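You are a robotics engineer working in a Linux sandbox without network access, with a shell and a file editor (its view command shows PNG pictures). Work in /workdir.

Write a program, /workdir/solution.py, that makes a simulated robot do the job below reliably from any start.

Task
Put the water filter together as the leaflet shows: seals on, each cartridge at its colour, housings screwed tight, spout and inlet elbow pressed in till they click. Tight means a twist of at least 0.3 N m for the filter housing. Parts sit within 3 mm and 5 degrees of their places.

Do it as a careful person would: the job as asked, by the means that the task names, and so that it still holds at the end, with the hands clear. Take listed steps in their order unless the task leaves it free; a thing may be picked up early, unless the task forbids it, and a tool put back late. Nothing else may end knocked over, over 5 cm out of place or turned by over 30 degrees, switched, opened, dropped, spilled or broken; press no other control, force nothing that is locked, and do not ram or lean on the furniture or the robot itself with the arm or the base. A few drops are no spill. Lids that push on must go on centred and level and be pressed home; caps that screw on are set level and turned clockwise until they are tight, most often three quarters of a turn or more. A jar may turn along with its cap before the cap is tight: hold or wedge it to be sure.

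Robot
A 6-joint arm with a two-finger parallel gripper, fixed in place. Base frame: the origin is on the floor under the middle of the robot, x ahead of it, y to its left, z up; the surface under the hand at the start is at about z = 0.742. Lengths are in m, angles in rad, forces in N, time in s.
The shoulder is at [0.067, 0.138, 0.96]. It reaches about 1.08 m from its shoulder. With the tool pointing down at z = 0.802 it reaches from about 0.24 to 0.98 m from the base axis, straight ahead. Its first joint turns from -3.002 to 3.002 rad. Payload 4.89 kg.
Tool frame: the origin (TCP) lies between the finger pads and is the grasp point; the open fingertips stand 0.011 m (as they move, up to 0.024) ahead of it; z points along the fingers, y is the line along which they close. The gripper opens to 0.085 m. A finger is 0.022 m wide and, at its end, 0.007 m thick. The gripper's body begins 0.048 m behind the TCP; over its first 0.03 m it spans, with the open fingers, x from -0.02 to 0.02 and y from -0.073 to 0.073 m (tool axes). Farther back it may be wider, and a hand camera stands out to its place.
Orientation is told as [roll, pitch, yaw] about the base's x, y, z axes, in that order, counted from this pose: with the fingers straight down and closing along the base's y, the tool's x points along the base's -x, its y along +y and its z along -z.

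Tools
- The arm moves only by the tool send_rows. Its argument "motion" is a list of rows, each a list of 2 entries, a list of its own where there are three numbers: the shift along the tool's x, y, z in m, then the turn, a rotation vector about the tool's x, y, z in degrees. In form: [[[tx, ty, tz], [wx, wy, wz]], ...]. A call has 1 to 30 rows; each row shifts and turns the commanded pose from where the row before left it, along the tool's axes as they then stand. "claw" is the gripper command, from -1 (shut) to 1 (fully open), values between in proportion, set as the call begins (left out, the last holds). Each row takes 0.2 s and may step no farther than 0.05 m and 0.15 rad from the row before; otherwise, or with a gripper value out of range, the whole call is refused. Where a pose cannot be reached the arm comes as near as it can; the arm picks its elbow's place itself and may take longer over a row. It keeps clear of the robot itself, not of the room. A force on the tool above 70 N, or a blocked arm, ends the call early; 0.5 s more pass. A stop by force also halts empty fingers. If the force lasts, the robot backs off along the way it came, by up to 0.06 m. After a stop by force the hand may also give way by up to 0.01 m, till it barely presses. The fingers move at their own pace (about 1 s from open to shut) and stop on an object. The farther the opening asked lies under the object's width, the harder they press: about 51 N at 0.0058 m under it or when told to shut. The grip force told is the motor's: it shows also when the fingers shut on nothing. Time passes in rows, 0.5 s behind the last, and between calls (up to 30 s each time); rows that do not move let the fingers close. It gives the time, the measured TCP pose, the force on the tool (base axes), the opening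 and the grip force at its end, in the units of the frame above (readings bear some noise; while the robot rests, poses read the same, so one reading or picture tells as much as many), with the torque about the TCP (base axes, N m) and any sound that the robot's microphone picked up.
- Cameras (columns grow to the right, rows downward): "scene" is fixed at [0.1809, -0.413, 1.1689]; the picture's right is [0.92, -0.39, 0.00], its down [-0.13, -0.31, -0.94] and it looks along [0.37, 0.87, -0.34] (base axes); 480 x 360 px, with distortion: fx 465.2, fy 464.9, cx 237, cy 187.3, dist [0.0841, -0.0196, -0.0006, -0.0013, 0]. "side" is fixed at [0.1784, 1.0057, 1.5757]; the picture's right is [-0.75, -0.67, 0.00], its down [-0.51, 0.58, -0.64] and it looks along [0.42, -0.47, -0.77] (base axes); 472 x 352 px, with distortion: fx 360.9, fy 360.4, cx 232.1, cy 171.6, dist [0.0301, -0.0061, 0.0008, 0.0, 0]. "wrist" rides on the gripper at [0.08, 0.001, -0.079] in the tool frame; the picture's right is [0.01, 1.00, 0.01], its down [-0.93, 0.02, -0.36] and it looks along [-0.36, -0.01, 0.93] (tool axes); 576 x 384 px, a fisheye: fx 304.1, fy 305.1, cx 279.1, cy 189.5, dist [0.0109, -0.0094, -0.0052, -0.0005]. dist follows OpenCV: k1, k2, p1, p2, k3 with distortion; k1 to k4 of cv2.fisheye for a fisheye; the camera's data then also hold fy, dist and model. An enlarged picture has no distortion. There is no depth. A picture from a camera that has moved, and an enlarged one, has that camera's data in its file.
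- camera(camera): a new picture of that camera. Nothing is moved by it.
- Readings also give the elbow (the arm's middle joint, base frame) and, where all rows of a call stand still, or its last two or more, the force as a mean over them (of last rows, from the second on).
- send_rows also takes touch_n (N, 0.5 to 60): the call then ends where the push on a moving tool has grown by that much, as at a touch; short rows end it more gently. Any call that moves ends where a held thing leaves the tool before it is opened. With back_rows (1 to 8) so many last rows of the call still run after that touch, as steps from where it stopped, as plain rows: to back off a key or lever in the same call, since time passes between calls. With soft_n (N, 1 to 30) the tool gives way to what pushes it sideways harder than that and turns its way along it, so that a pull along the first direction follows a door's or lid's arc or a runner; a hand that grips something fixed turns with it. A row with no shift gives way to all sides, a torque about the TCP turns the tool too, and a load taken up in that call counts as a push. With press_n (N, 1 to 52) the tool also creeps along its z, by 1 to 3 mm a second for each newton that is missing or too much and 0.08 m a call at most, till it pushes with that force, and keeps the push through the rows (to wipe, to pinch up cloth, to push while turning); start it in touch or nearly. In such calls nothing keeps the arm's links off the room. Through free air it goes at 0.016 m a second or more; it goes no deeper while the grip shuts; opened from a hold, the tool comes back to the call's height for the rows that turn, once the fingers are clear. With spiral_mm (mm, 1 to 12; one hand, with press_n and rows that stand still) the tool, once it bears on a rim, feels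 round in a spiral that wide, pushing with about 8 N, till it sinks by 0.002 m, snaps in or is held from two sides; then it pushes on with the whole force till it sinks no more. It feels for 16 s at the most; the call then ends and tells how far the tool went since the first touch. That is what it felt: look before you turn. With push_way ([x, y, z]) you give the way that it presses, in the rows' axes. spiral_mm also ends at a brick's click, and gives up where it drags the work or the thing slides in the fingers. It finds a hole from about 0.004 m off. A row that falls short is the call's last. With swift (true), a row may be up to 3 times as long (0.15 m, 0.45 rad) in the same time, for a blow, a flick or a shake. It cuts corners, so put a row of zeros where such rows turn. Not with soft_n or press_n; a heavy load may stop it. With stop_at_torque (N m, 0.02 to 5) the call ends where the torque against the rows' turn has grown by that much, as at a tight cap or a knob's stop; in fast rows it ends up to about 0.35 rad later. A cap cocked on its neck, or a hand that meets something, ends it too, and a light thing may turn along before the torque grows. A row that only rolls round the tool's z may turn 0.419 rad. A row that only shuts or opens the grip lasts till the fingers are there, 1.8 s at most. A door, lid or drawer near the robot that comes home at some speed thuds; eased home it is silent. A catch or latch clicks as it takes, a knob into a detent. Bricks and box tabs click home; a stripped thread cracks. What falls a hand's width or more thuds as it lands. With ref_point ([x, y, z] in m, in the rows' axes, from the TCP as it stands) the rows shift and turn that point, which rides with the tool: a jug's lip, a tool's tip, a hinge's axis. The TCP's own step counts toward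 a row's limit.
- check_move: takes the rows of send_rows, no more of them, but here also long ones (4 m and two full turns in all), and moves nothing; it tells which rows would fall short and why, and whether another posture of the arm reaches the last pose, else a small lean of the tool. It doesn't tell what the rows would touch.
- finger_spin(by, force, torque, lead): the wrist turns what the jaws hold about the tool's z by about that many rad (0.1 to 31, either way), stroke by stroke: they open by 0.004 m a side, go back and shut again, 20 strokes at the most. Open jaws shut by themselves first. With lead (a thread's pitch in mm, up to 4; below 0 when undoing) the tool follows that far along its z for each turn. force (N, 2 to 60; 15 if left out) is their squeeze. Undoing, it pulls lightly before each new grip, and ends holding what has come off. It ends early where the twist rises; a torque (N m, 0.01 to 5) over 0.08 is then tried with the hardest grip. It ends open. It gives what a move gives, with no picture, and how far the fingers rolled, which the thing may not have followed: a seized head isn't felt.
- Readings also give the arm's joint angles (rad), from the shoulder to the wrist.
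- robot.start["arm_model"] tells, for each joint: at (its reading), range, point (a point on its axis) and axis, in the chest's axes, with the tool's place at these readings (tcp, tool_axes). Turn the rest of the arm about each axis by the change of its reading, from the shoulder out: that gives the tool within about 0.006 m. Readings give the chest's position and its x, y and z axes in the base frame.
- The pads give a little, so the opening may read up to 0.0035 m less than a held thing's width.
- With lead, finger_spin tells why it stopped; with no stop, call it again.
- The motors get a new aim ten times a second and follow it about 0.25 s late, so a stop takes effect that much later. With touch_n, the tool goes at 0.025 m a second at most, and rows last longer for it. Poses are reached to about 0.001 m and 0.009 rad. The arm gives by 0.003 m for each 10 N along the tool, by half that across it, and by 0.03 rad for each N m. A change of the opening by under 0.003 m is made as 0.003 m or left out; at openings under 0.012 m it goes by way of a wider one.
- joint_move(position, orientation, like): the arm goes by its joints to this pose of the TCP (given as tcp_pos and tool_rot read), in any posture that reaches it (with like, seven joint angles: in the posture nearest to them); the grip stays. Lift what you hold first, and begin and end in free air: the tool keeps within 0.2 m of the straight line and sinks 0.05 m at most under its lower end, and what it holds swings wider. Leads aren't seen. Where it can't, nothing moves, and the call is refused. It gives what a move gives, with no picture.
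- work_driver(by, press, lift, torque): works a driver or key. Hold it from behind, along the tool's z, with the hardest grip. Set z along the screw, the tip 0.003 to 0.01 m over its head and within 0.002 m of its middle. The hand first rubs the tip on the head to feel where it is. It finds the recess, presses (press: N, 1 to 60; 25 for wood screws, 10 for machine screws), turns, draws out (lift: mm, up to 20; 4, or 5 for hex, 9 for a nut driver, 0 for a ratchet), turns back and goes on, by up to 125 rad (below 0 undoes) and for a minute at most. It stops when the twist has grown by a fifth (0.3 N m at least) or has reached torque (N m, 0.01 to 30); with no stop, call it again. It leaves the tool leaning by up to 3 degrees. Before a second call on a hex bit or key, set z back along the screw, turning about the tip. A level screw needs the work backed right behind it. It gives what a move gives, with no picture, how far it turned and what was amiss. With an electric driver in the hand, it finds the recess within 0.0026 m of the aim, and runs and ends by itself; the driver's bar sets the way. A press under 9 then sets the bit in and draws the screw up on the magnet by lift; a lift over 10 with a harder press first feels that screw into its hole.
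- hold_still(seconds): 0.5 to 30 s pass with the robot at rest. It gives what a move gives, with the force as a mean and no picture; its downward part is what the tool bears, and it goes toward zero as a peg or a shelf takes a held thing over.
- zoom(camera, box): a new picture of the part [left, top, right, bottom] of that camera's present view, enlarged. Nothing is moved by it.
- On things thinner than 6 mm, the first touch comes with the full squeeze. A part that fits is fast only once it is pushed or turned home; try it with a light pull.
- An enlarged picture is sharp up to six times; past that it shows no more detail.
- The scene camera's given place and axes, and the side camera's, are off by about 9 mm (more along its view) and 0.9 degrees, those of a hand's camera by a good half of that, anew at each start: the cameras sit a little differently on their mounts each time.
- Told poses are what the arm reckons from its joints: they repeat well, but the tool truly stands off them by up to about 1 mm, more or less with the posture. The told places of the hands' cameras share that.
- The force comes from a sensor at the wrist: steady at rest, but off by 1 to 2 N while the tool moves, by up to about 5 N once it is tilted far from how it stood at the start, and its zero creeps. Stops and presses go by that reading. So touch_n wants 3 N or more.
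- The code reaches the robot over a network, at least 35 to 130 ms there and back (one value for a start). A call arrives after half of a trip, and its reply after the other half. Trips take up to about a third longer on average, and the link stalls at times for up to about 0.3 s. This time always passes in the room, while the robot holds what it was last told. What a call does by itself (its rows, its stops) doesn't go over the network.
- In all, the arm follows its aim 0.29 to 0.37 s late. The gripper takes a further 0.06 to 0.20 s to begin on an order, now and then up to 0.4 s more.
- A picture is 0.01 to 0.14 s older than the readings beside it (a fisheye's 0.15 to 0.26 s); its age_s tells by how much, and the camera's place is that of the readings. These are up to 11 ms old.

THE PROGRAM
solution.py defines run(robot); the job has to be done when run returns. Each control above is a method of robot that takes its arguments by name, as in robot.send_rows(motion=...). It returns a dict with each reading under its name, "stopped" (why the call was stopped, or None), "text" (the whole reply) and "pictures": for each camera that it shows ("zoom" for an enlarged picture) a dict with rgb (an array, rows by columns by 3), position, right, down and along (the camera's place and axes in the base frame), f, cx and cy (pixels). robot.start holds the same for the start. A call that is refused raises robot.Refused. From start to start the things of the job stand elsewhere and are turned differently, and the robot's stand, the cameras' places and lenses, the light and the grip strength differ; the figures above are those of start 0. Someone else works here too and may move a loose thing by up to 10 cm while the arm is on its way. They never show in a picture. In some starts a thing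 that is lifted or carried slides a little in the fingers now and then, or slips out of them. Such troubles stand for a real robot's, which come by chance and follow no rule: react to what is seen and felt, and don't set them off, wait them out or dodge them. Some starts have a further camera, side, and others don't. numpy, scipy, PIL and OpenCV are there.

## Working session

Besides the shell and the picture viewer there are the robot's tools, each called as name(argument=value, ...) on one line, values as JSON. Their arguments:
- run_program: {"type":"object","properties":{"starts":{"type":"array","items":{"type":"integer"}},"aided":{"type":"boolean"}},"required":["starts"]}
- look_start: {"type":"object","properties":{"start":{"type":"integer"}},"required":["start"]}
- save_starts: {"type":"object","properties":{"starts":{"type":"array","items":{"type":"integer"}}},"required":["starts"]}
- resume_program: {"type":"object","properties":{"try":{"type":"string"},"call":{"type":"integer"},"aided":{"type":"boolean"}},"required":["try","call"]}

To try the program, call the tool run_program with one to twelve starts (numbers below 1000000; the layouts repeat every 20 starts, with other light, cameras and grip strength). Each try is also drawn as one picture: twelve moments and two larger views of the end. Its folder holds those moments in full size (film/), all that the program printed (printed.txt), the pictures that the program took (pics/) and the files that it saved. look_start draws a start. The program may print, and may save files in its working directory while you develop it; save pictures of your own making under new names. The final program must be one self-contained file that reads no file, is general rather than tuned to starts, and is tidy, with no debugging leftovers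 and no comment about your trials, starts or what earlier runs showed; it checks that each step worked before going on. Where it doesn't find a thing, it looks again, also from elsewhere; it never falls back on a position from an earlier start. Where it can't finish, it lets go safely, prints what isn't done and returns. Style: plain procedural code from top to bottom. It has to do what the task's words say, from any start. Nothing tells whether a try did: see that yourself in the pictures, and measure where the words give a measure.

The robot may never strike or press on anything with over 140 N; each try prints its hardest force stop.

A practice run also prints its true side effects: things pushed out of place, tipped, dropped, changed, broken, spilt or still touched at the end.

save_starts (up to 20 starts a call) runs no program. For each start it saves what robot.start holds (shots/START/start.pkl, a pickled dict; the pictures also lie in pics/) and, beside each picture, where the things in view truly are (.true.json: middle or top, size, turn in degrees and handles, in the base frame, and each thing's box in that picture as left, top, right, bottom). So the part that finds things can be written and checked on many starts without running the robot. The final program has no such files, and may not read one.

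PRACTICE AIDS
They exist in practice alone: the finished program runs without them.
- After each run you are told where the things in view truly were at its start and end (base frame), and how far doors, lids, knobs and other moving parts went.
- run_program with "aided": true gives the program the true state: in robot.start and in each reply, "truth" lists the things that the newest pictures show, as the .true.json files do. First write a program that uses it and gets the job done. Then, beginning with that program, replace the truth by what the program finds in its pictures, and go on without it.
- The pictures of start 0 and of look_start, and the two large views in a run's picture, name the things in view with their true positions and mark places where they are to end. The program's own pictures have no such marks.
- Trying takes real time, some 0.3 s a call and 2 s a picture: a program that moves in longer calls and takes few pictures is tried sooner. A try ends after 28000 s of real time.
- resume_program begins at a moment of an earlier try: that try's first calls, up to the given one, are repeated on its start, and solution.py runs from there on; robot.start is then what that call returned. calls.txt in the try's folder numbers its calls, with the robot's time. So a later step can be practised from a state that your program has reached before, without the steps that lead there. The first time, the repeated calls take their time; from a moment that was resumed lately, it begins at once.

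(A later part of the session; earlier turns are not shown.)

run_program(starts=[136,137,138,139,147,151,152,140,143,144,145,149], aided=true)

```text
start 136: the program did not end by itself; ended at 36 s after 38 calls; force stops 0; side effects: none; picture: runs/030_start136/film.png
truly, at the start (base frame, m): filter base middle [0.586, 0.013, 0.77], turned 116.0 degrees; housing seal middle [0.883, 0.035, 0.758], turned -103.0 degrees; white filter cartridge middle [0.801, 0.155, 0.79], turned -121.0 degrees; housing seal middle [0.866, -0.044, 0.758], turned -103.0 degrees; blue filter cartridge middle [0.893, 0.318, 0.79], turned -141.0 degrees; housing seal middle [0.849, -0.122, 0.758], turned -103.0 degrees; black filter cartridge middle [0.793, 0.286, 0.79], turned -146.0 degrees; filter housing middle [0.576, -0.239, 0.768], turned -95.0 degrees; filter housing middle [0.489, -0.297, 0.768], turned 123.0 degrees; filter housing middle [0.666, -0.354, 0.768], turned -159.0 degrees; filter spout middle [0.849, -0.232, 0.758], turned 160.0 degrees; inlet elbow middle [0.972, 0.132, 0.763], turned -161.0 degrees
truly, at the end (base frame, m): filter base middle [0.586, 0.013, 0.77], turned 116.0 degrees; housing seal middle [0.883, 0.035, 0.758], turned -103.0 degrees; white filter cartridge middle [0.801, 0.155, 0.79], turned -121.0 degrees; housing seal middle [0.866, -0.044, 0.758], turned -103.0 degrees; blue filter cartridge middle [0.893, 0.318, 0.79], turned -141.0 degrees; housing seal middle [0.849, -0.122, 0.758], turned -103.0 degrees; black filter cartridge middle [0.793, 0.286, 0.79], turned -146.0 degrees; filter housing middle [0.576, -0.239, 0.768], turned -95.0 degrees; filter housing middle [0.489, -0.297, 0.768], turned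 123.0 degrees; filter housing middle [0.666, -0.354, 0.768], turned -159.0 degrees; filter spout middle [0.849, -0.232, 0.758], turned 160.0 degrees; inlet elbow middle [0.972, 0.132, 0.763], turned -161.0 degrees

start 137: the program ran to its end; ended at 1944 s after 1193 calls; force stops 0; side effects: lf spout is still touched; picture: runs/030_start137/film.png
truly, at the start (base frame, m): filter base middle [0.47, 0.165, 0.77], turned -35.0 degrees; housing seal middle [0.745, 0.123, 0.761], turned -95.0 degrees; white filter cartridge middle [0.692, 0.346, 0.788], turned 104.0 degrees; housing seal middle [0.739, 0.05, 0.761], turned -95.0 degrees; blue filter cartridge middle [0.555, 0.419, 0.788], turned -22.0 degrees; housing seal middle [0.734, -0.024, 0.761], turned -95.0 degrees; black filter cartridge middle [0.638, 0.424, 0.788], turned 135.0 degrees; filter housing middle [0.376, -0.111, 0.768], turned 43.0 degrees; filter housing middle [0.514, -0.186, 0.792], turned -68.0 degrees; filter housing middle [0.672, -0.214, 0.768], turned -26.0 degrees; filter spout middle [0.759, -0.123, 0.757], turned -86.0 degrees; inlet elbow middle [0.788, 0.267, 0.763], turned 86.0 degrees; spout holder middle [0.728, -0.128, 0.757], turned -100.0 degrees
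truly, at the end (base frame, m): filter base middle [0.471, 0.165, 0.77], turned -35.0 degrees; housing seal middle [0.404, 0.211, 0.779], turned -73.0 degrees; white filter cartridge middle [0.404, 0.212, 0.823], turned 93.0 degrees; housing seal middle [0.47, 0.164, 0.779], turned -95.0 degrees; blue filter cartridge middle [0.471, 0.166, 0.823], turned -28.0 degrees; housing seal middle [0.538, 0.119, 0.779], turned -87.0 degrees; black filter cartridge middle [0.538, 0.119, 0.823], turned 156.0 degrees; filter housing middle [0.403, 0.212, 0.832], turned 155.0 degrees; filter housing middle [0.538, 0.119, 0.832], turned 2.0 degrees; filter housing middle [0.471, 0.165, 0.832], turned 116.0 degrees; filter spout middle [0.577, 0.065, 0.85], turned -33.0 degrees; inlet elbow middle [0.346, 0.252, 0.803], turned -37.0 degrees; seal holder middle [0.74, 0.05, 0.75], turned -94.0 degrees; spout holder middle [0.728, -0.128, 0.757], turned -100.0 degrees; elbow holder middle [0.78, 0.252, 0.757], turned -88.0 degrees; leaflet middle [0.966, 0.095, 0.867], turned -91.0 degrees
Mishap with the black cartridge: the black cartridge does not find its seat
Mishap with the elbow: the elbow is not where it was
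dev stop: time cap
t 1944 real 6001 cpu 178 mishaps at [541, 917]

start 138: the program ran to its end; ended at 1741 s after 1062 calls; force stops 0; side effects: none; picture: runs/030_start138/film.png
truly, at the start (base frame, m): filter base middle [0.584, 0.025, 0.78], turned -175.0 degrees; housing seal middle [0.838, -0.081, 0.768], turned -97.0 degrees; white filter cartridge middle [0.646, 0.333, 0.8], turned -173.0 degrees; housing seal middle [0.829, -0.161, 0.768], turned -97.0 degrees; blue filter cartridge middle [0.732, 0.172, 0.8], turned 56.0 degrees; housing seal middle [0.82, -0.24, 0.768], turned -97.0 degrees; black filter cartridge middle [0.812, 0.181, 0.8], turned 148.0 degrees; filter housing middle [0.617, -0.142, 0.778], turned -47.0 degrees; filter housing middle [0.489, -0.379, 0.805], turned -118.0 degrees; filter housing middle [0.592, -0.318, 0.778], turned -124.0 degrees; filter spout middle [0.906, -0.292, 0.758], turned -86.0 degrees; inlet elbow middle [0.849, 0.087, 0.773], turned 104.0 degrees
truly, at the end (base frame, m): filter base middle [0.583, 0.026, 0.78], turned -175.0 degrees; housing seal middle [0.493, 0.018, 0.79], turned -78.0 degrees; white filter cartridge middle [0.674, 0.034, 0.839], turned -152.0 degrees; housing seal middle [0.674, 0.035, 0.79], turned -106.0 degrees; blue filter cartridge middle [0.583, 0.026, 0.839], turned 51.0 degrees; housing seal middle [0.583, 0.026, 0.79], turned -111.0 degrees; black filter cartridge middle [0.493, 0.019, 0.839], turned 157.0 degrees; filter housing middle [0.674, 0.034, 0.849], turned 78.0 degrees; filter housing middle [0.493, 0.018, 0.849], turned -134.0 degrees; filter housing middle [0.583, 0.026, 0.849], turned -143.0 degrees; filter spout middle [0.421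, 0.037, 0.869], turned -174.0 degrees; inlet elbow middle [0.752, 0.041, 0.817], turned -174.0 degrees
Mishap with the white cartridge: the white cartridge does not find its seat
The water filter is assembled.
t 1741 real 5690 cpu 173 mishaps at [434]

start 139: the program ran to its end; ended at 1797 s after 1075 calls; force stops 0; side effects: none; picture: runs/030_start139/film.png
truly, at the start (base frame, m): filter base middle [0.558, 0.055, 0.759], turned -167.0 degrees; housing seal middle [0.861, 0.041, 0.748], turned -112.0 degrees; white filter cartridge middle [0.824, 0.274, 0.777], turned -52.0 degrees; housing seal middle [0.835, -0.024, 0.748], turned -112.0 degrees; blue filter cartridge middle [0.806, 0.377, 0.777], turned 55.0 degrees; housing seal middle [0.809, -0.089, 0.748], turned -112.0 degrees; black filter cartridge middle [0.595, 0.199, 0.777], turned 49.0 degrees; filter housing middle [0.582, -0.128, 0.782], turned -153.0 degrees; filter housing middle [0.526, -0.257, 0.757], turned -144.0 degrees; filter housing middle [0.771, -0.327, 0.757], turned 140.0 degrees; filter spout middle [0.86, -0.226, 0.746], turned 11.0 degrees; inlet elbow middle [0.873, 0.152, 0.739], turned -14.0 degrees
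truly, at the end (base frame, m): filter base middle [0.558, 0.055, 0.759], turned -167.0 degrees; housing seal middle [0.478, 0.036, 0.768], turned -83.0 degrees; white filter cartridge middle [0.638, 0.073, 0.812], turned -50.0 degrees; housing seal middle [0.638, 0.073, 0.768], turned -115.0 degrees; blue filter cartridge middle [0.557, 0.054, 0.813], turned 51.0 degrees; housing seal middle [0.559, 0.055, 0.768], turned -134.0 degrees; black filter cartridge middle [0.478, 0.036, 0.813], turned 54.0 degrees; filter housing middle [0.478, 0.036, 0.821], turned -105.0 degrees; filter housing middle [0.558, 0.055, 0.821], turned -97.0 degrees; filter housing middle [0.639, 0.073, 0.821], turned 120.0 degrees; filter spout middle [0.411, 0.044, 0.839], turned -166.0 degrees; inlet elbow middle [0.708, 0.09, 0.792], turned -166.0 degrees
Mishap with the elbow: the hand met something on its way
The water filter is assembled.
t 1796 real 5001 cpu 227 mishaps at [838]

start 147: the program ran to its end; ended at 724 s after 521 calls; force stops 0; side effects: none; picture: runs/030_start147/film.png
truly, at the start (base frame, m): filter base middle [0.329, -0.528, 0.765], turned -119.0 degrees; housing seal middle [0.487, -0.801, 0.757], turned -172.0 degrees; white filter cartridge middle [0.693, -0.651, 0.783], turned -51.0 degrees; housing seal middle [0.407, -0.813, 0.757], turned -172.0 degrees; blue filter cartridge middle [0.606, -0.589, 0.783], turned 6.0 degrees; housing seal middle [0.326, -0.824, 0.757], turned -172.0 degrees; black filter cartridge middle [0.555, -0.496, 0.783], turned 20.0 degrees; filter housing middle [0.142, -0.624, 0.764], turned -92.0 degrees; filter housing middle [0.005, -0.5, 0.764], turned 149.0 degrees; filter housing middle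 [0.086, -0.784, 0.764], turned 146.0 degrees; filter spout middle [0.225, -0.823, 0.755], turned -19.0 degrees; inlet elbow middle [0.521, -0.665, 0.746], turned 45.0 degrees
truly, at the end (base frame, m): filter base middle [0.329, -0.528, 0.765], turned -119.0 degrees; housing seal middle [0.291, -0.596, 0.774], turned -173.0 degrees; white filter cartridge middle [0.368, -0.459, 0.817], turned -44.0 degrees; housing seal middle [0.366, -0.459, 0.774], turned -157.0 degrees; blue filter cartridge middle [0.329, -0.528, 0.816], turned 7.0 degrees; housing seal middle [0.329, -0.529, 0.774], turned -167.0 degrees; black filter cartridge middle [0.291, -0.598, 0.817], turned 23.0 degrees; filter housing middle [0.142, -0.624, 0.764], turned -92.0 degrees; filter housing middle [0.005, -0.5, 0.764], turned 149.0 degrees; filter housing middle [0.086, -0.784, 0.764], turned 146.0 degrees; filter spout middle [0.225, -0.823, 0.755], turned -19.0 degrees; inlet elbow middle [0.521, -0.665, 0.746], turned 45.0 degrees; spout holder middle [0.212, -0.793, 0.753], turned -168.0 degrees; seal holder middle [0.407, -0.813, 0.747], turned -172.0 degrees; elbow holder middle [0.595, -0.736, 0.753], turned -177.0 degrees; leaflet middle [0.434, -0.988, 0.875], turned -174.0 degrees
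Mishap with the seal: stopped in row 20: the held thing left the tool
Mishap with the housing: there is no free way for the arm
Mishap with the housing: there is no free way for the arm
Mishap with the housing: there is no free way for the arm
dev stop: mishaps
t 720 real 1545 cpu 115 mishaps at [121, 482, 501, 520]

start 151: the program ran to its end; ended at 1008 s after 669 calls; force stops 0; side effects: none; picture: runs/030_start151/film.png
truly, at the start (base frame, m): filter base middle [0.436, -0.058, 0.77], turned -169.0 degrees; housing seal middle [0.733, -0.011, 0.761], turned -95.0 degrees; white filter cartridge middle [0.443, 0.119, 0.789], turned -22.0 degrees; housing seal middle [0.727, -0.08, 0.761], turned -95.0 degrees; blue filter cartridge middle [0.698, 0.25, 0.789], turned -103.0 degrees; housing seal middle [0.721, -0.149, 0.761], turned -95.0 degrees; black filter cartridge middle [0.595, 0.21, 0.789], turned -107.0 degrees; filter housing middle [0.493, -0.197, 0.769], turned 2.0 degrees; filter housing middle [0.537, -0.46, 0.769], turned 28.0 degrees; filter housing middle [0.604, -0.32, 0.793], turned -113.0 degrees; filter spout middle [0.717, -0.339, 0.756], turned -86.0 degrees; inlet elbow middle [0.673, 0.066, 0.75], turned 92.0 degrees; seal holder middle [0.727, -0.08, 0.751], turned -95.0 degrees; spout holder middle [0.714, -0.261, 0.758], turned -86.0 degrees; elbow holder middle [0.762, 0.117, 0.758], turned -82.0 degrees; leaflet middle [0.951, -0.127, 0.884], turned -98.0 degrees
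truly, at the end (base frame, m): filter base middle [0.436, -0.058, 0.77], turned -169.0 degrees; housing seal middle [0.355, -0.073, 0.779], turned -111.0 degrees; white filter cartridge middle [0.516, -0.043, 0.823], turned -25.0 degrees; housing seal middle [0.437, -0.058, 0.779], turned -105.0 degrees; blue filter cartridge middle [0.474, -0.131, 0.758], turned 91.0 degrees; housing seal middle [0.516, -0.044, 0.779], turned -108.0 degrees; black filter cartridge middle [0.595, 0.21, 0.789], turned -107.0 degrees; filter housing middle [0.495, -0.235, 0.769], turned -87.0 degrees; filter housing middle [0.537, -0.46, 0.769], turned 28.0 degrees; filter housing middle [0.604, -0.32, 0.793], turned -113.0 degrees; filter spout middle [0.717, -0.339, 0.756], turned -86.0 degrees; inlet elbow middle [0.673, 0.066, 0.75], turned 92.0 degrees; seal holder middle [0.726, -0.08, 0.751], turned -95.0 degrees; elbow holder middle [0.762, 0.117, 0.758], turned -82.0 degrees; spout holder middle [0.714, -0.261, 0.758], turned -86.0 degrees; leaflet middle [0.951, -0.127, 0.884], turned -98.0 degrees
Mishap with the blue cartridge: the blue cartridge is not on its seat
Mishap with the blue cartridge: the hand cannot get at the blue cartridge
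Mishap with the blue cartridge: the hand cannot get at the blue cartridge
Mishap with the blue cartridge: the hand cannot get at the blue cartridge
dev stop: mishaps
t 979 real 2610 cpu 233 mishaps at [541, 630, 649, 668]

start 152: the program ran to its end; ended at 1224 s after 916 calls; force stops 1, the hardest at 70 N; side effects: none; picture: runs/030_start152/film.png
truly, at the start (base frame, m): filter base middle [0.492, 0.266, 0.771], turned -110.0 degrees; housing seal middle [0.715, 0.378, 0.762], turned -74.0 degrees; white filter cartridge middle [0.464, 0.544, 0.788], turned -67.0 degrees; housing seal middle [0.737, 0.304, 0.762], turned -74.0 degrees; blue filter cartridge middle [0.55, 0.504, 0.788], turned 13.0 degrees; housing seal middle [0.759, 0.23, 0.762], turned -74.0 degrees; black filter cartridge middle [0.481, 0.626, 0.788], turned -25.0 degrees; filter housing middle [0.509, 0.041, 0.769], turned -47.0 degrees; filter housing middle [0.645, -0.164, 0.769], turned 1.0 degrees; filter housing middle [0.568, -0.063, 0.769], turned -125.0 degrees; filter spout middle [0.746, 0.092, 0.752], turned -45.0 degrees; inlet elbow middle [0.778, 0.476, 0.752], turned 141.0 degrees; elbow holder middle [0.723, 0.504, 0.759], turned -109.0 degrees; seal holder middle [0.737, 0.304, 0.752], turned -74.0 degrees
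truly, at the end (base frame, m): filter base middle [0.493, 0.266, 0.771], turned -110.0 degrees; housing seal middle [0.466, 0.192, 0.779], turned -57.0 degrees; white filter cartridge middle [0.52, 0.339, 0.821], turned -72.0 degrees; housing seal middle [0.52, 0.338, 0.779], turned -78.0 degrees; blue filter cartridge middle [0.493, 0.266, 0.821], turned 48.0 degrees; housing seal middle [0.492, 0.266, 0.779], turned -74.0 degrees; black filter cartridge middle [0.29, 0.188, 0.759], turned 98.0 degrees; filter housing middle [0.509, 0.041, 0.769], turned -47.0 degrees; filter housing middle [0.645, -0.164, 0.769], turned 1.0 degrees; filter housing middle [0.568, -0.063, 0.769], turned -125.0 degrees; filter spout middle [0.746, 0.092, 0.752], turned -45.0 degrees; inlet elbow middle [0.778, 0.476, 0.752], turned 141.0 degrees
Mishap with the blue cartridge: the blue cartridge does not find its seat
Mishap with the black cartridge: the black cartridge is not on its seat
Mishap with the black cartridge: stopped in row 3: the force on the tool passed its limit at 70 N (the readings are from after the stop)
Mishap with the black cartridge: the black cartridge is nowhere to be seen
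dev stop: mishaps
t 1220 real 3315 cpu 151 mishaps at [453, 687, 767, 915]

start 140: the program ran to its end; ended at 1726 s after 1126 calls; force stops 0; side effects: none; picture: runs/030_start140/film.png
truly, at the start (base frame, m): filter base middle [0.572, 0.523, 0.771], turned -95.0 degrees; housing seal middle [0.716, 0.601, 0.76], turned -86.0 degrees; white filter cartridge middle [0.424, 0.643, 0.79], turned 133.0 degrees; housing seal middle [0.721, 0.527, 0.76], turned -86.0 degrees; blue filter cartridge middle [0.656, 0.789, 0.79], turned 106.0 degrees; housing seal middle [0.727, 0.453, 0.76], turned -86.0 degrees; black filter cartridge middle [0.444, 0.793, 0.79], turned -148.0 degrees; filter housing middle [0.53, 0.224, 0.77], turned -73.0 degrees; filter housing middle [0.721, 0.165, 0.77], turned 101.0 degrees; filter housing middle [0.776, 0.351, 0.77], turned 17.0 degrees; filter spout middle [0.566, 0.072, 0.759], turned -131.0 degrees; inlet elbow middle [0.812, 0.679, 0.751], turned 129.0 degrees
truly, at the end (base frame, m): filter base middle [0.571, 0.524, 0.771], turned -95.0 degrees; housing seal middle [0.58, 0.608, 0.781], turned -63.0 degrees; white filter cartridge middle [0.579, 0.608, 0.826], turned 128.0 degrees; housing seal middle [0.565, 0.439, 0.781], turned -67.0 degrees; blue filter cartridge middle [0.572, 0.524, 0.826], turned 115.0 degrees; housing seal middle [0.572, 0.524, 0.781], turned -92.0 degrees; black filter cartridge middle [0.564, 0.439, 0.826], turned -153.0 degrees; filter housing middle [0.571, 0.524, 0.836], turned -60.0 degrees; filter housing middle [0.564, 0.439, 0.836], turned 38.0 degrees; filter housing middle [0.579, 0.608, 0.836], turned -156.0 degrees; filter spout middle [0.536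, 0.376, 0.854], turned -94.0 degrees; inlet elbow middle [0.585, 0.681, 0.806], turned -96.0 degrees; spout holder middle [0.587, 0.068, 0.758], turned 96.0 degrees; seal holder middle [0.721, 0.527, 0.75], turned -86.0 degrees
Mishap with the housing: the housing is not where it was
Mishap with the elbow: row 4 (row 4: joint 3 at its end (1 is at the shoulder)
The water filter is assembled.
t 1726 real 5227 cpu 200 mishaps at [428, 824]

start 143: the program ran to its end; ended at 1548 s after 1005 calls; force stops 0; side effects: none; picture: runs/030_start143/film.png
truly, at the start (base frame, m): filter base middle [0.445, 0.133, 0.76], turned -17.0 degrees; housing seal middle [0.672, 0.323, 0.75], turned -77.0 degrees; white filter cartridge middle [0.488, 0.433, 0.779], turned 93.0 degrees; housing seal middle [0.69, 0.25, 0.75], turned -77.0 degrees; blue filter cartridge middle [0.506, 0.354, 0.779], turned -149.0 degrees; housing seal middle [0.707, 0.177, 0.75], turned -77.0 degrees; black filter cartridge middle [0.389, 0.526, 0.779], turned 73.0 degrees; filter housing middle [0.651, 0.456, 0.759], turned 90.0 degrees; filter housing middle [0.535, -0.033, 0.759], turned -51.0 degrees; filter housing middle [0.663, -0.021, 0.759], turned -163.0 degrees; filter spout middle [0.767, 0.087, 0.748], turned -78.0 degrees; inlet elbow middle [0.715, -0.243, 0.74], turned 39.0 degrees; seal holder middle [0.69, 0.25, 0.74], turned -77.0 degrees; spout holder middle [0.749, 0.068, 0.748], turned -77.0 degrees; elbow holder middle [0.673, -0.15, 0.748], turned -59.0 degrees; leaflet middle [0.908, 0.28, 0.856], turned -80.0 degrees
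truly, at the end (base frame, m): filter base middle [0.444, 0.134, 0.76], turned -19.0 degrees; housing seal middle [0.523, 0.106, 0.769], turned -76.0 degrees; white filter cartridge middle [0.366, 0.161, 0.814], turned 94.0 degrees; housing seal middle [0.445, 0.134, 0.769], turned -74.0 degrees; blue filter cartridge middle [0.444, 0.134, 0.814], turned -153.0 degrees; housing seal middle [0.366, 0.161, 0.769], turned -63.0 degrees; black filter cartridge middle [0.522, 0.107, 0.814], turned 68.0 degrees; filter housing middle [0.444, 0.134, 0.823], turned 132.0 degrees; filter housing middle [0.366, 0.161, 0.823], turned 177.0 degrees; filter housing middle [0.522, 0.106, 0.823], turned -27.0 degrees; filter spout middle [0.767, 0.087, 0.748], turned -78.0 degrees; inlet elbow middle [0.303, 0.19, 0.795], turned -69.0 degrees; seal holder middle [0.69, 0.25, 0.74], turned -77.0 degrees
Mishap with the elbow: there is no free way for the arm
Mishap with the elbow: the elbow is not where it was
Mishap with the elbow: there is no free way for the arm
Mishap with the elbow: there is no free way for the arm
dev stop: mishaps
t 1547 real 3293 cpu 143 mishaps at [820, 856, 972, 1004]

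start 144: the program ran to its end; ended at 1729 s after 1146 calls; force stops 0; side effects: none; picture: runs/030_start144/film.png
truly, at the start (base frame, m): filter base middle [0.669, 0.186, 0.765], turned 106.0 degrees; housing seal middle [0.856, 0.239, 0.756], turned -92.0 degrees; white filter cartridge middle [0.641, 0.51, 0.784], turned 5.0 degrees; housing seal middle [0.853, 0.169, 0.756], turned -92.0 degrees; blue filter cartridge middle [0.762, 0.289, 0.784], turned 175.0 degrees; housing seal middle [0.85, 0.098, 0.756], turned -92.0 degrees; black filter cartridge middle [0.611, 0.432, 0.784], turned -103.0 degrees; filter housing middle [0.517, -0.07, 0.764], turned 172.0 degrees; filter housing middle [0.879, 0.379, 0.764], turned 9.0 degrees; filter housing middle [0.836, -0.174, 0.764], turned -26.0 degrees; filter spout middle [0.839, -0.046, 0.754], turned -96.0 degrees; inlet elbow middle [0.595, -0.179, 0.759], turned 23.0 degrees; elbow holder middle [0.605, -0.217, 0.753], turned -47.0 degrees
truly, at the end (base frame, m): filter base middle [0.67, 0.186, 0.765], turned 102.0 degrees; housing seal middle [0.67, 0.185, 0.774], turned -87.0 degrees; white filter cartridge middle [0.687, 0.105, 0.819], turned -3.0 degrees; housing seal middle [0.653, 0.267, 0.774], turned -108.0 degrees; blue filter cartridge middle [0.67, 0.186, 0.819], turned 167.0 degrees; housing seal middle [0.687, 0.104, 0.774], turned -102.0 degrees; black filter cartridge middle [0.652, 0.267, 0.819], turned -108.0 degrees; filter housing middle [0.687, 0.105, 0.828], turned -157.0 degrees; filter housing middle [0.67, 0.186, 0.828], turned 152.0 degrees; filter housing middle [0.652, 0.267, 0.828], turned 52.0 degrees; filter spout middle [0.661,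 0.334, 0.846], turned 102.0 degrees; inlet elbow middle [0.702, 0.035, 0.799], turned 102.0 degrees; seal holder middle [0.853, 0.169, 0.746], turned -92.0 degrees
Mishap with the black cartridge: the black cartridge does not find its seat
Mishap with the housing: the housing is not where it was
The water filter is assembled.
t 1729 real 5236 cpu 150 mishaps at [531, 599]

start 145: the program ran to its end; ended at 1054 s after 749 calls; force stops 0; side effects: none; picture: runs/030_start145/film.png
truly, at the start (base frame, m): filter base middle [0.377, -0.457, 0.762], turned 130.0 degrees; housing seal middle [0.588, -0.609, 0.752], turned -130.0 degrees; white filter cartridge middle [0.517, -0.249, 0.782], turned 56.0 degrees; housing seal middle [0.54, -0.667, 0.752], turned -130.0 degrees; blue filter cartridge middle [0.623, -0.214, 0.782], turned -90.0 degrees; housing seal middle [0.492, -0.725, 0.752], turned -130.0 degrees; black filter cartridge middle [0.615, -0.425, 0.782], turned -55.0 degrees; filter housing middle [0.212, -0.609, 0.761], turned 42.0 degrees; filter housing middle [0.206, -0.822, 0.786], turned -153.0 degrees; filter housing middle [0.339, -0.701, 0.761], turned -128.0 degrees; filter spout middle [0.436, -0.85, 0.75], turned -82.0 degrees; inlet elbow middle [0.691, -0.543, 0.75], turned 64.0 degrees
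truly, at the end (base frame, m): filter base middle [0.377, -0.458, 0.762], turned 130.0 degrees; housing seal middle [0.432, -0.526, 0.772], turned -114.0 degrees; white filter cartridge middle [0.432, -0.525, 0.819], turned 61.0 degrees; housing seal middle [0.376, -0.458, 0.772], turned -131.0 degrees; blue filter cartridge middle [0.377, -0.457, 0.819], turned -68.0 degrees; housing seal middle [0.322, -0.391, 0.772], turned -134.0 degrees; black filter cartridge middle [0.322, -0.392, 0.819], turned -57.0 degrees; filter housing middle [0.149, -0.637, 0.761], turned 104.0 degrees; filter housing middle [0.205, -0.825, 0.786], turned -160.0 degrees; filter housing middle [0.433, -0.525, 0.828], turned 119.0 degrees; filter spout middle [0.436, -0.85, 0.75], turned -82.0 degrees; inlet elbow middle [0.691, -0.543, 0.75], turned 64.0 degrees; spout holder middle [0.401, -0.812, 0.749], turned -111.0 degrees; seal holder middle [0.537, -0.67, 0.741], turned -130.0 degrees; elbow holder middle [0.688, -0.5, 0.749], turned -93.0 degrees
Mishap with the seal: the seal does not lie flat round its neck
Mishap with the blue cartridge: stopped in row 8: the held thing left the tool
Mishap with the housing: stopped in row 5: the held thing left the tool
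Mishap with the housing: the housing is not where it was
dev stop: mishaps
t 1054 real 2391 cpu 155 mishaps at [207, 416, 595, 748]

start 149: the program ran to its end; ended at 1766 s after 1141 calls; force stops 0; side effects: none; picture: runs/030_start149/film.png
truly, at the start (base frame, m): filter base middle [0.551, -0.282, 0.772], turned -12.0 degrees; housing seal middle [0.753, -0.475, 0.759], turned -139.0 degrees; white filter cartridge middle [0.904, -0.18, 0.792], turned 97.0 degrees; housing seal middle [0.698, -0.522, 0.759], turned -139.0 degrees; blue filter cartridge middle [0.924, -0.379, 0.792], turned 80.0 degrees; housing seal middle [0.643, -0.569, 0.758], turned -139.0 degrees; black filter cartridge middle [0.793, -0.13, 0.792], turned 57.0 degrees; filter housing middle [0.34, -0.396, 0.77], turned 123.0 degrees; filter housing middle [0.223, -0.566, 0.77], turned 101.0 degrees; filter housing middle [0.386, -0.649, 0.77], turned -63.0 degrees; filter spout middle [0.575, -0.601, 0.765], turned 107.0 degrees; inlet elbow middle [0.912, -0.45, 0.765], turned -2.0 degrees
truly, at the end (base frame, m): filter base middle [0.549, -0.28, 0.772], turned -12.0 degrees; housing seal middle [0.549, -0.282, 0.782], turned -133.0 degrees; white filter cartridge middle [0.461, -0.26, 0.831], turned 86.0 degrees; housing seal middle [0.461, -0.262, 0.782], turned -157.0 degrees; blue filter cartridge middle [0.549, -0.28, 0.83], turned 80.0 degrees; housing seal middle [0.637, -0.3, 0.782], turned -137.0 degrees; black filter cartridge middle [0.636, -0.3, 0.83], turned 57.0 degrees; filter housing middle [0.46, -0.261, 0.84], turned -81.0 degrees; filter housing middle [0.637, -0.3, 0.84], turned -58.0 degrees; filter housing middle [0.549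, -0.28, 0.84], turned -63.0 degrees; filter spout middle [0.699, -0.338, 0.86], turned -13.0 degrees; inlet elbow middle [0.384, -0.244, 0.808], turned -13.0 degrees; seal holder middle [0.698, -0.522, 0.749], turned -139.0 degrees; spout holder middle [0.54, -0.605, 0.758], turned -150.0 degrees; leaflet middle [0.771, -0.721, 0.875], turned -149.0 degrees; elbow holder middle [0.881, -0.45, 0.758], turned -102.0 degrees
The water filter is assembled.
t 1766 real 5464 cpu 162 mishaps at []
```

```bash
cd /workdir && wc -l src/*.py && cat src/10_head.py src/20_arm.py
```

```text
  196 src/10_head.py
  231 src/20_arm.py
  138 src/30_camera.py
  111 src/32_room.py
  174 src/34_fit.py
  248 src/36_search.py
  182 src/40_find.py
  167 src/50_grasp.py
  339 src/60_steps.py
   78 src/70_run.py
 1864 total
"""Assembles the three-stage water filter: seals, cartridges, housings, inlet elbow, spout."""
from contextlib import suppress
from copy import copy
from itertools import groupby, islice, permutations
from types import SimpleNamespace

import cv2
import numpy as np
from numpy.linalg import inv, norm
from scipy import ndimage
from scipy.spatial import ConvexHull, cKDTree
from scipy.spatial.transform import Rotation

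MM = 0.001
DEG = np.pi / 180
FULL_OPENING = 0.085
UP = np.array([0.0, 0.0, 1.0])
FINGERS_DOWN = np.diag([-1.0, 1.0, -1.0, 1.0])


# ---------------------------------------------------------------- poses

def shift(x=0.0, y=0.0, z=0.0):
    pose = np.eye(4)
    pose[:3, 3] = x, y, z
    return pose


def turn(axis, angle):
    i, j = {"x": (1, 2), "y": (2, 0), "z": (0, 1)}[axis]
    pose = np.eye(4)
    pose[i, i] = pose[j, j] = np.cos(angle)
    pose[j, i], pose[i, j] = np.sin(angle), -np.sin(angle)
    return pose


def twist(vector):
    pose = np.eye(4)
    pose[:3, :3] = Rotation.from_rotvec(vector).as_matrix()
    return pose


def rotation_vector(pose):
    return Rotation.from_matrix(pose[:3, :3]).as_rotvec()


def apply(pose, points):
    return np.asarray(points, float) @ pose[:3, :3].T + pose[:3, 3]


def unit(vectors):
    return vectors / (norm(vectors, axis=-1, keepdims=True) + 1e-12)


def above(pose, height):
    return shift(z=height) @ pose


def heading(vector):
    return np.arctan2(vector[1], vector[0])


def wrapped(angle):
    return (angle + np.pi) % (2 * np.pi) - np.pi


def tilt_of(pose):
    """Angle between a pose's z and the vertical."""
    return np.arccos(np.clip(pose[2, 2], -1, 1))


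def between(start, goal, share):
    step = inv(start) @ goal
    return start @ shift(*(share * step[:3, 3])) @ twist(share * rotation_vector(step))


# ---------------------------------------------------------------- shapes of the parts
# Sizes are in mm for a kit of nominal size; the kit's true size is measured on its base.
# A part is a list of cones. Its z runs up from the end that goes onto the base, and the
# elbow's arm and the spout's neck point along its x.

def cone(start, end, radius, end_radius=None, bore=0.0, rims=(0, 1)):
    """Ends are points, or heights on the z axis; rims tells which ends show an edge."""
    ends = [np.array([0, 0, e] if np.isscalar(e) else e, float) for e in (start, end)]
    return SimpleNamespace(ends=ends, radii=(radius, end_radius or radius), bore=bore, rims=rims,
                           axis=unit(ends[1] - ends[0]), length=norm(ends[1] - ends[0]))


NECK_X = (-85.0, 0.0, 85.0)
PORT_X = {"elbow": -149.9, "spout": 149.9}
LABEL = np.array([[-35.04, -49.45, 0.45], [35.04, -49.45, 0.45], [35.04, -33.25, 0.45], [-35.04, -33.25, 0.45]])
PLATE_HEIGHT = 36.0
NECK_HEIGHT = 16.0
SPIGOT_HEIGHT = 22.0
PORT_HEIGHT = 18.0
STEM_LENGTH = 16.0
COLOURS = ("white", "blue", "black")

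STEM = [cone(0, 1.5, 3.9, 5.1, rims=(0,)), cone(1.5, STEM_LENGTH, 5.1, rims=())]
BEND = [(25.9 * (1 - np.cos(a)), 0, 116.4 + 25.9 * np.sin(a)) for a in np.linspace(0, np.pi, 7)]
TUBE = [(0, 0, 58)] + BEND + [(51.8, 0, 104.4)]
SHAPES = {
    "seal": [cone(0, 3.5, 27.5, bore=23.5)],
    "cartridge": [cone(0, 96, 18, bore=6.4)],
    "housing": [cone(0, 18, 27.1), cone(18, 98, 26, rims=()), cone(98, 104.5, 26, 22.4, rims=(1,))],
    "elbow": STEM + [cone(16, 48.3, 8.8), cone(48.3, 50, 8.8, 7, rims=()),
                     cone((0, 0, 40), (21.9, 0, 40), 7.4, rims=(1,)),
                     cone((21.9, 0, 40), (26, 0, 40), 5.9, rims=(1,))],
    "spout": STEM + [cone(16, 52, 11.2), cone(52, 58, 11.2, 5, rims=())]
    + [cone(a, b, 4.4, rims=(1,) if b == TUBE[-1] else ()) for a, b in zip(TUBE, TUBE[1:])],
    "base": [cone((x, 0, 0), (x, 0, NECK_HEIGHT), 22.5, bore=19.6) for x in NECK_X]
    + [cone((x, 0, 0), (x, 0, SPIGOT_HEIGHT), 6) for x in NECK_X]
    + [cone((x, 0, 0), (x, 0, PORT_HEIGHT), 10.15) for x in PORT_X.values()],
    "holder": [cone(14, 32, 12, bore=5.6)],
}
BOXES = {"base": ((-177, -56, -PLATE_HEIGHT), (177, 56, 0)), "holder": ((-38, -42, 1), (38, 42, 14))}


def spokes(axis, count):
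    """Unit vectors spread evenly round an axis."""
    first = unit(np.cross(axis, [0.01, 1.0, 0.02]))
    angles = np.arange(count)[:, None] * 2 * np.pi / count
    return np.cos(angles) * first + np.sin(angles) * np.cross(axis, first)


def lattice(low, high, spacing):
    """Points that fill a box, its corners included."""
    ticks = [np.linspace(a, b, int(np.ceil(abs(b - a) / spacing - 1e-6)) + 1) for a, b in zip(low, high)]
    return np.stack(np.meshgrid(*ticks, indexing="ij"), -1).reshape(-1, len(low))


def skin(kind, spacing=3.5):
    """Points on the surface of a shape."""
    points = []
    if kind in BOXES:
        block = lattice(*BOXES[kind], spacing)
        points.append(block[np.isclose(block[:, None], BOXES[kind]).any((1, 2))])
    for c in SHAPES[kind]:
        rings = [(t, c.radii[0] + t * (c.radii[1] - c.radii[0]))
                 for t in np.linspace(0, 1, int(c.length / spacing) + 2)]
        rings += [(t, r) for t in c.rims for r in np.arange(c.bore, c.radii[t] - 1, spacing)]
        points += [c.ends[0] + t * c.length * c.axis + r * spokes(c.axis, int(2 * np.pi * r / spacing) + 1)
                   for t, r in rings]
    return np.vstack(points)


SKINS = {kind: skin(kind) for kind in SHAPES}
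CORNERS = {kind: points[ConvexHull(points).vertices] for kind, points in SKINS.items()}
MIDDLES = {kind: (points.min(0) + points.max(0)) / 2 for kind, points in SKINS.items()}


def inside(kind, points, margin=0.0, solid=False):
    """Which points lie in a shape that is grown by the margin; solid fills its bores."""
    result = np.zeros(points.shape[:-1], bool)
    if kind in BOXES:
        result |= ((points + margin > BOXES[kind][0]) & (points - margin < BOXES[kind][1])).all(-1)
    for c in SHAPES[kind]:
        along = (points - c.ends[0]) @ c.axis
        off = np.sqrt(np.abs(((points - c.ends[0]) ** 2).sum(-1) - along ** 2))
        result |= ((abs(along - c.length / 2) < c.length / 2 + margin) & (solid | (off > c.bore - margin))
                   & (off < c.radii[0] + (c.radii[1] - c.radii[0]) * along / c.length + margin))
    return result


def on_part(job, pose, points):
    """Where points of a shape lie when the part has this pose."""
    return apply(pose, np.asarray(points, float) * job.mm)


def middle_of(job, thing):
    return on_part(job, thing.pose, MIDDLES[thing.kind])


def lowest(job, kind, poses):
    """Height of a part's lowest point for each pose."""
    return (poses[..., 2, :3] @ CORNERS[kind].T).min(-1) * job.mm + poses[..., 2, 3]


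def new_thing(kind, colour=None):
    """seat is a part's pose in the base's axes, once it is on the base."""
    return SimpleNamespace(kind=kind, colour=colour, pose=None, seat=None, support=0.0, tag=object())


def posed(thing, pose):
    """The same thing, imagined in another pose."""
    guess = copy(thing)
    guess.pose = pose
    return guess


def others(job, *things):
    """All else whose place is known, except what is in the hand."""
    tags = [thing.tag for thing in (job.load, *things) if thing]
    return [other for other in job.things if other.pose is not None and other.tag not in tags]


# ---------------------------------------------------------------- the arm and the room it needs

def arm_geometry(start):
    """Link lengths and joint ranges, from the robot's own model."""
    model = start["arm_model"]
    used = [0, 1, 3, 4, 5, 6]
    point, axis = np.array(model["point"])[used], np.array(model["axis"])[used]
    limits = np.array(model["range"])[used] + [0.08, -0.08]
    limits[2] = 0.3, 2.76                   # short of a straight elbow, and of a folded one
    limits[4] = 0.4, 2.5                    # short of a singular wrist, and of the hand meeting the forearm
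    return SimpleNamespace(
        shoulder=point[0] + start["chest position"], limits=limits,
        upper=norm(np.cross(point[2] - point[1], axis[1])), fore=norm(np.cross(point[3] - point[2], axis[1])),
        offset=(point[4] - point[0]) @ axis[1], wrist=abs((point[5] - point[4]) @ axis[4]),
        hand=(model["tcp"] - point[4]) @ axis[5])


def joints_for(arm, pose):
    """Joint angles for a tool pose, elbow up; None where it is out of reach."""
    centre = pose[:3, 3] - arm.hand * pose[:3, 2] - arm.shoulder
    radius = np.hypot(centre[0], centre[1])
    if radius < 0.22:
        return None
    pan = heading(centre) - np.arcsin(arm.offset / radius)
    m = turn("z", -pan) @ pose @ FINGERS_DOWN
    pitch, lean, roll = np.arctan2(m[0, 2], m[2, 2]), np.arcsin(m[1, 2]), -np.arctan2(m[1, 0], m[1, 1])
    out = np.sqrt(radius ** 2 - arm.offset ** 2) - arm.wrist * np.cos(pitch)
    up = centre[2] + arm.wrist * np.sin(pitch)
    cosine = (out ** 2 + up ** 2 - arm.upper ** 2 - arm.fore ** 2) / (2 * arm.upper * arm.fore)
    if abs(cosine) > 1:
        return None
    elbow = np.arccos(cosine)
    lift = np.arctan2(out, up) - np.arctan2(arm.fore * np.sin(elbow), arm.upper + arm.fore * cosine)
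    joints = np.array([pan, lift, elbow, lift + elbow - pitch, np.pi / 2 + lean, roll])
    return joints if np.all((joints > arm.limits[:, 0]) & (joints < arm.limits[:, 1])) else None


def link_poses(arm, joints):
    """Poses of the elbow, of the forearm's end and of the tool."""
    elbow = shift(*arm.shoulder) @ turn("z", joints[0]) @ turn("y", joints[1]) @ shift(z=arm.upper)
    wrist = elbow @ turn("y", joints[2]) @ shift(z=arm.fore) @ turn("y", -joints[3])
    tool = (wrist @ shift(arm.wrist, arm.offset) @ turn("x", np.pi / 2 - joints[4]) @ turn("z", -joints[5])
            @ FINGERS_DOWN @ shift(z=arm.hand))
    return elbow, wrist, tool


def fingertip(opening):
    """How far the fingertips stand ahead of the TCP."""
    return np.sqrt(0.057 ** 2 - (opening / 2 - 0.0055) ** 2) - 0.0325


def balls(low, high, margin=0.0):
    """Balls (x, y, z, radius) that fill a box."""
    low, high = np.array(low, float), np.array(high, float)
    radius = (high - low).min() / 2
    centres = lattice(low + radius, high - radius, 1.2 * radius)
    return np.c_[centres, np.full(len(centres), radius + margin)]


def hand_balls(job, opening, load=None, grasp=None):
    """Balls round the hand in the tool's axes, with the thing that it holds by that grasp."""
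    y, z = opening / 2 / MM, fingertip(opening) / MM
    finger = np.vstack([balls((-11, y, z - 38), (11, y + 7.5, z)),
                        np.c_[lattice((-10.5, y + 0.5, z - 0.5), (10.5, y + 7, z - 0.5), 7), np.full(8, 0.5)],
                        balls((-8, y + 6.5, z - 43), (8, y + 14.5, z - 5.5)),
                        balls((-14, y - 1, z - 58), (14, y + 33.5, z - 40), 1.5),
                        balls((-19, y / 2 + 28, -78), (19, y / 2 + 52, z - 54), 2),
                        balls((-19, 40, -98), (19, y / 4 + 63, -66), 3)])
    body = np.vstack([balls((-19, -40, -100), (19, 40, -48), 2), balls((-62, -16, -128), (-36, 16, -82), 7),
                      balls((-40, -40, -305), (40, 40, -92), 10),
                      [[*(job.camera[:3, 3] / MM + [4, 0, -10]), 26], [55, 0, -108, 18]]])
    spheres = np.vstack([finger, finger * [1, -1, 1, 1], body]) * MM
    if load is None:
        return spheres
    points = on_part(job, inv(grasp), SKINS[load.kind][::5])
    return np.vstack([spheres, np.c_[points, np.zeros(len(points))]])


def obstacles(job, *ignored):
    """Points on everything that stands on the table."""
    clouds = [on_part(job, thing.pose, SKINS[thing.kind]) for thing in others(job, *ignored)]
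    return cKDTree(np.vstack(clouds + [job.leaflet, job.rack]), balanced_tree=False, compact_nodes=False)


def clearance(job, tree, pose, hand, floor=0.0):
    """Least gap between the arm and the room or its own stand at a tool pose, counted up to 2 cm; -1 where out of reach.

    The gap to the table counts as larger by floor, since the table's height is well known.
    """
    joints = joints_for(job.arm, pose)
    if joints is None:
        return -1.0
    elbow, wrist, _ = link_poses(job.arm, joints)
    links = np.vstack([np.linspace(elbow[:3, 3], wrist[:3, 3], 13),
                       apply(wrist, [[0, -0.025, 0], [0, 0.05, 0], [0, 0.1, 0], [-0.025, job.arm.offset, 0],
                                     [0.04, job.arm.offset, 0]])])
    in_hand = apply(pose, hand[:, :3])
    centres, radii = np.vstack([in_hand, links]), np.r_[hand[:, 3], np.full(len(links), 0.05)]
    to_walls = job.walls[:, 2] - in_hand[:, :2] @ job.walls[:, :2].T - hand[:, 3:]
    pan, lift = joints[:2]
    to_stand = min(pan + 1.85 + 0.5 * max(lift - 0.45, 0), max(0.45 - pan, lift + 0.22),
                   (pose[:2, 3] - job.arm.shoulder[:2]) @ [np.cos(pan), np.sin(pan)] - 0.18)
    gap = min((centres[:, 2] - radii).min() - job.table + floor, to_walls.min(initial=0.02), to_stand)
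    for group in (radii < 0.012, radii >= 0.012):
        if gap > -0.01:
            distance = tree.query(centres[group], distance_upper_bound=radii[group].max() + 0.02)[0]
            gap = min(gap, (distance - radii[group]).min())
    return gap


def line_clearance(job, tree, start, goal, hand, floor=0.0, steps=4):
    gap = 1.0
    for share in np.linspace(1, 0, steps + 1) ** 0.5:
        gap = min(gap, clearance(job, tree, between(start, goal, share), hand, floor))
        if gap < -0.005:
            break
    return gap


# ---------------------------------------------------------------- moving

def note(job, reading):
    job.reading = reading
    job.clicked |= "snap" in reading["text"]
    roll, pitch, yaw = reading["tool_rot"]
    job.tool = shift(*reading["tcp_pos"]) @ turn("z", yaw) @ turn("y", pitch) @ turn("x", roll) @ FINGERS_DOWN
    job.joints = np.delete(reading["joint angles"], 2)
    return reading


def rows_through(job, poses):
    steps = [inv(a) @ b for a, b in zip([job.tool] + poses, poses)]
    return [[step[:3, 3].tolist(), (rotation_vector(step) / DEG).tolist()] for step in steps]


def follow(job, poses, opening=None, **options):
    """Takes the tool through the poses, one a row. A stop that was not asked for is a mishap."""
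    if opening is not None:
        options["claw"] = float(np.clip(2 * opening / FULL_OPENING - 1, -1, 1))
    while poses:
        reply = note(job, job.robot.send_rows(motion=rows_through(job, poses[:30]), **options))
        stopped = reply["stopped"] = reply["stopped"] or reply.get("out of reach, approached as far as the arm can")
        if not stopped:
            poses = poses[30:]
        elif "left the tool" in stopped and job.load is None:
            poses = poses[np.argmin([norm(pose - job.tool) for pose in poses[:30]]):]
        elif "left the tool" in stopped or options.keys() <= {"claw"}:
            raise RuntimeError(stopped.split(";")[0])
        else:
            break
    return job.reading


def slide(job, goal, step=0.02, turn_step=0.1, rest=0, **options):
    """Moves the tool along a straight line."""
    way = inv(job.tool) @ goal
    count = int(max(norm(way[:3, 3]) / step, norm(rotation_vector(way)) / turn_step)) + 1
    poses = [between(job.tool, goal, (i + 1) / count) for i in range(count)]
    return follow(job, poses + [goal] * rest, **options)


def settle(job, goal):
    """Moves to a pose along a straight line and takes out what error remains."""
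    for _ in range(3):
        error = inv(job.tool) @ goal
        if norm(error[:3, 3]) < 0.7 * MM and norm(rotation_vector(error)) < 0.012:
            break
        slide(job, goal)


def raised(job, joints, level, reach):
    """Joint angles that bring the tool up to a level over the table, and in to that reach from the shoulder."""
    _, wrist, tool = link_poses(job.arm, joints)
    rise, out = max(job.table + level - tool[2, 3], 0), (tool[:3, 3] - job.arm.shoulder) * (1 - UP)
    result = joints_for(job.arm, shift(*(rise * UP - max(norm(out) - reach, 0) * unit(out))) @ tool)
    if result is None:
        return joints - np.array([0, 1, 0, 1, 0, 0]) * min(rise / norm((wrist[:3, 3] - job.arm.shoulder)[:2]), 0.6)
    return result


def route_through(job, corners):
    """Tool poses, a row's step apart, along straight lines between joint angles."""
    route = [job.tool]
    for a, b in zip(corners, corners[1:]):
        fine = [link_poses(job.arm, q)[2] for q in np.linspace(a, b, int(np.abs(b - a).sum() / 0.012) + 1)]
        for pose in fine[1:]:
            step = inv(route[-1]) @ pose
            if pose is fine[-1] or norm(step[:3, 3]) > 0.032 or np.trace(step) < 2 + 2 * np.cos(0.125):
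                route.append(pose)
    return route[1:]


def in_reach(job, route):
    rows = rows_through(job, route[::-(len(route) // 30 + 1)][::-1])
    return "fall short" not in job.robot.check_move(motion=rows)["text"]


def travel(job, goal, opening=None):
    """Moves through free air by the joints, arching as high and as far in as the things and the walls demand."""
    last = joints_for(job.arm, goal)
    if last is None:
        raise RuntimeError("a pose is out of reach")
    tree = obstacles(job)
    hand = hand_balls(job, max(opening or 0, job.reading["opening"]), job.load, job.grasp)
    at_ends = min([gap for pose in (job.tool, goal) if (gap := clearance(job, tree, pose, hand)) > -1] + [0.015])
    arches = [(level, np.inf) for level in (0.0, 0.15, 0.21, 0.27, 0.33, 0.4)] + [(0.33, 0.55), (0.33, 0.38)]
    arches = arches[2 * (norm(goal[:2, 3] - job.tool[:2, 3]) > 0.15):]
    ahead = np.r_[np.clip((job.joints[0] + last[0]) / 2, -1.4, 0.2), 0, 1.8, 1.8, np.pi / 2, (job.joints[5] + last[5]) / 2]
    widest, best = min(at_ends, 0) - 0.004, None
    for level, reach in arches + [(0.21, None), (0.33, None)]:
        first, second = (raised(job, joints, level, np.inf) for joints in (job.joints, last))
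        inner = [raised(job, joints, 0, reach) for joints in (first, second)] if reach else [ahead]
        route = route_through(job, [job.joints, first, *inner, second, last]) + [goal]
        narrowest = min(gap for pose in route if (gap := clearance(job, tree, pose, hand)) > -1)
        if narrowest > widest and in_reach(job, route):
            widest, best = narrowest, route
        if widest >= at_ends - 0.001:
            break
    if best is None:
        raise RuntimeError("there is no free way for the arm")
    follow(job, best, opening)


def set_fingers(job, opening):
    return follow(job, [job.tool] * 3, opening)["opening"]


def pause(job, seconds=0.5):
    return note(job, job.robot.hold_still(seconds=seconds))
```

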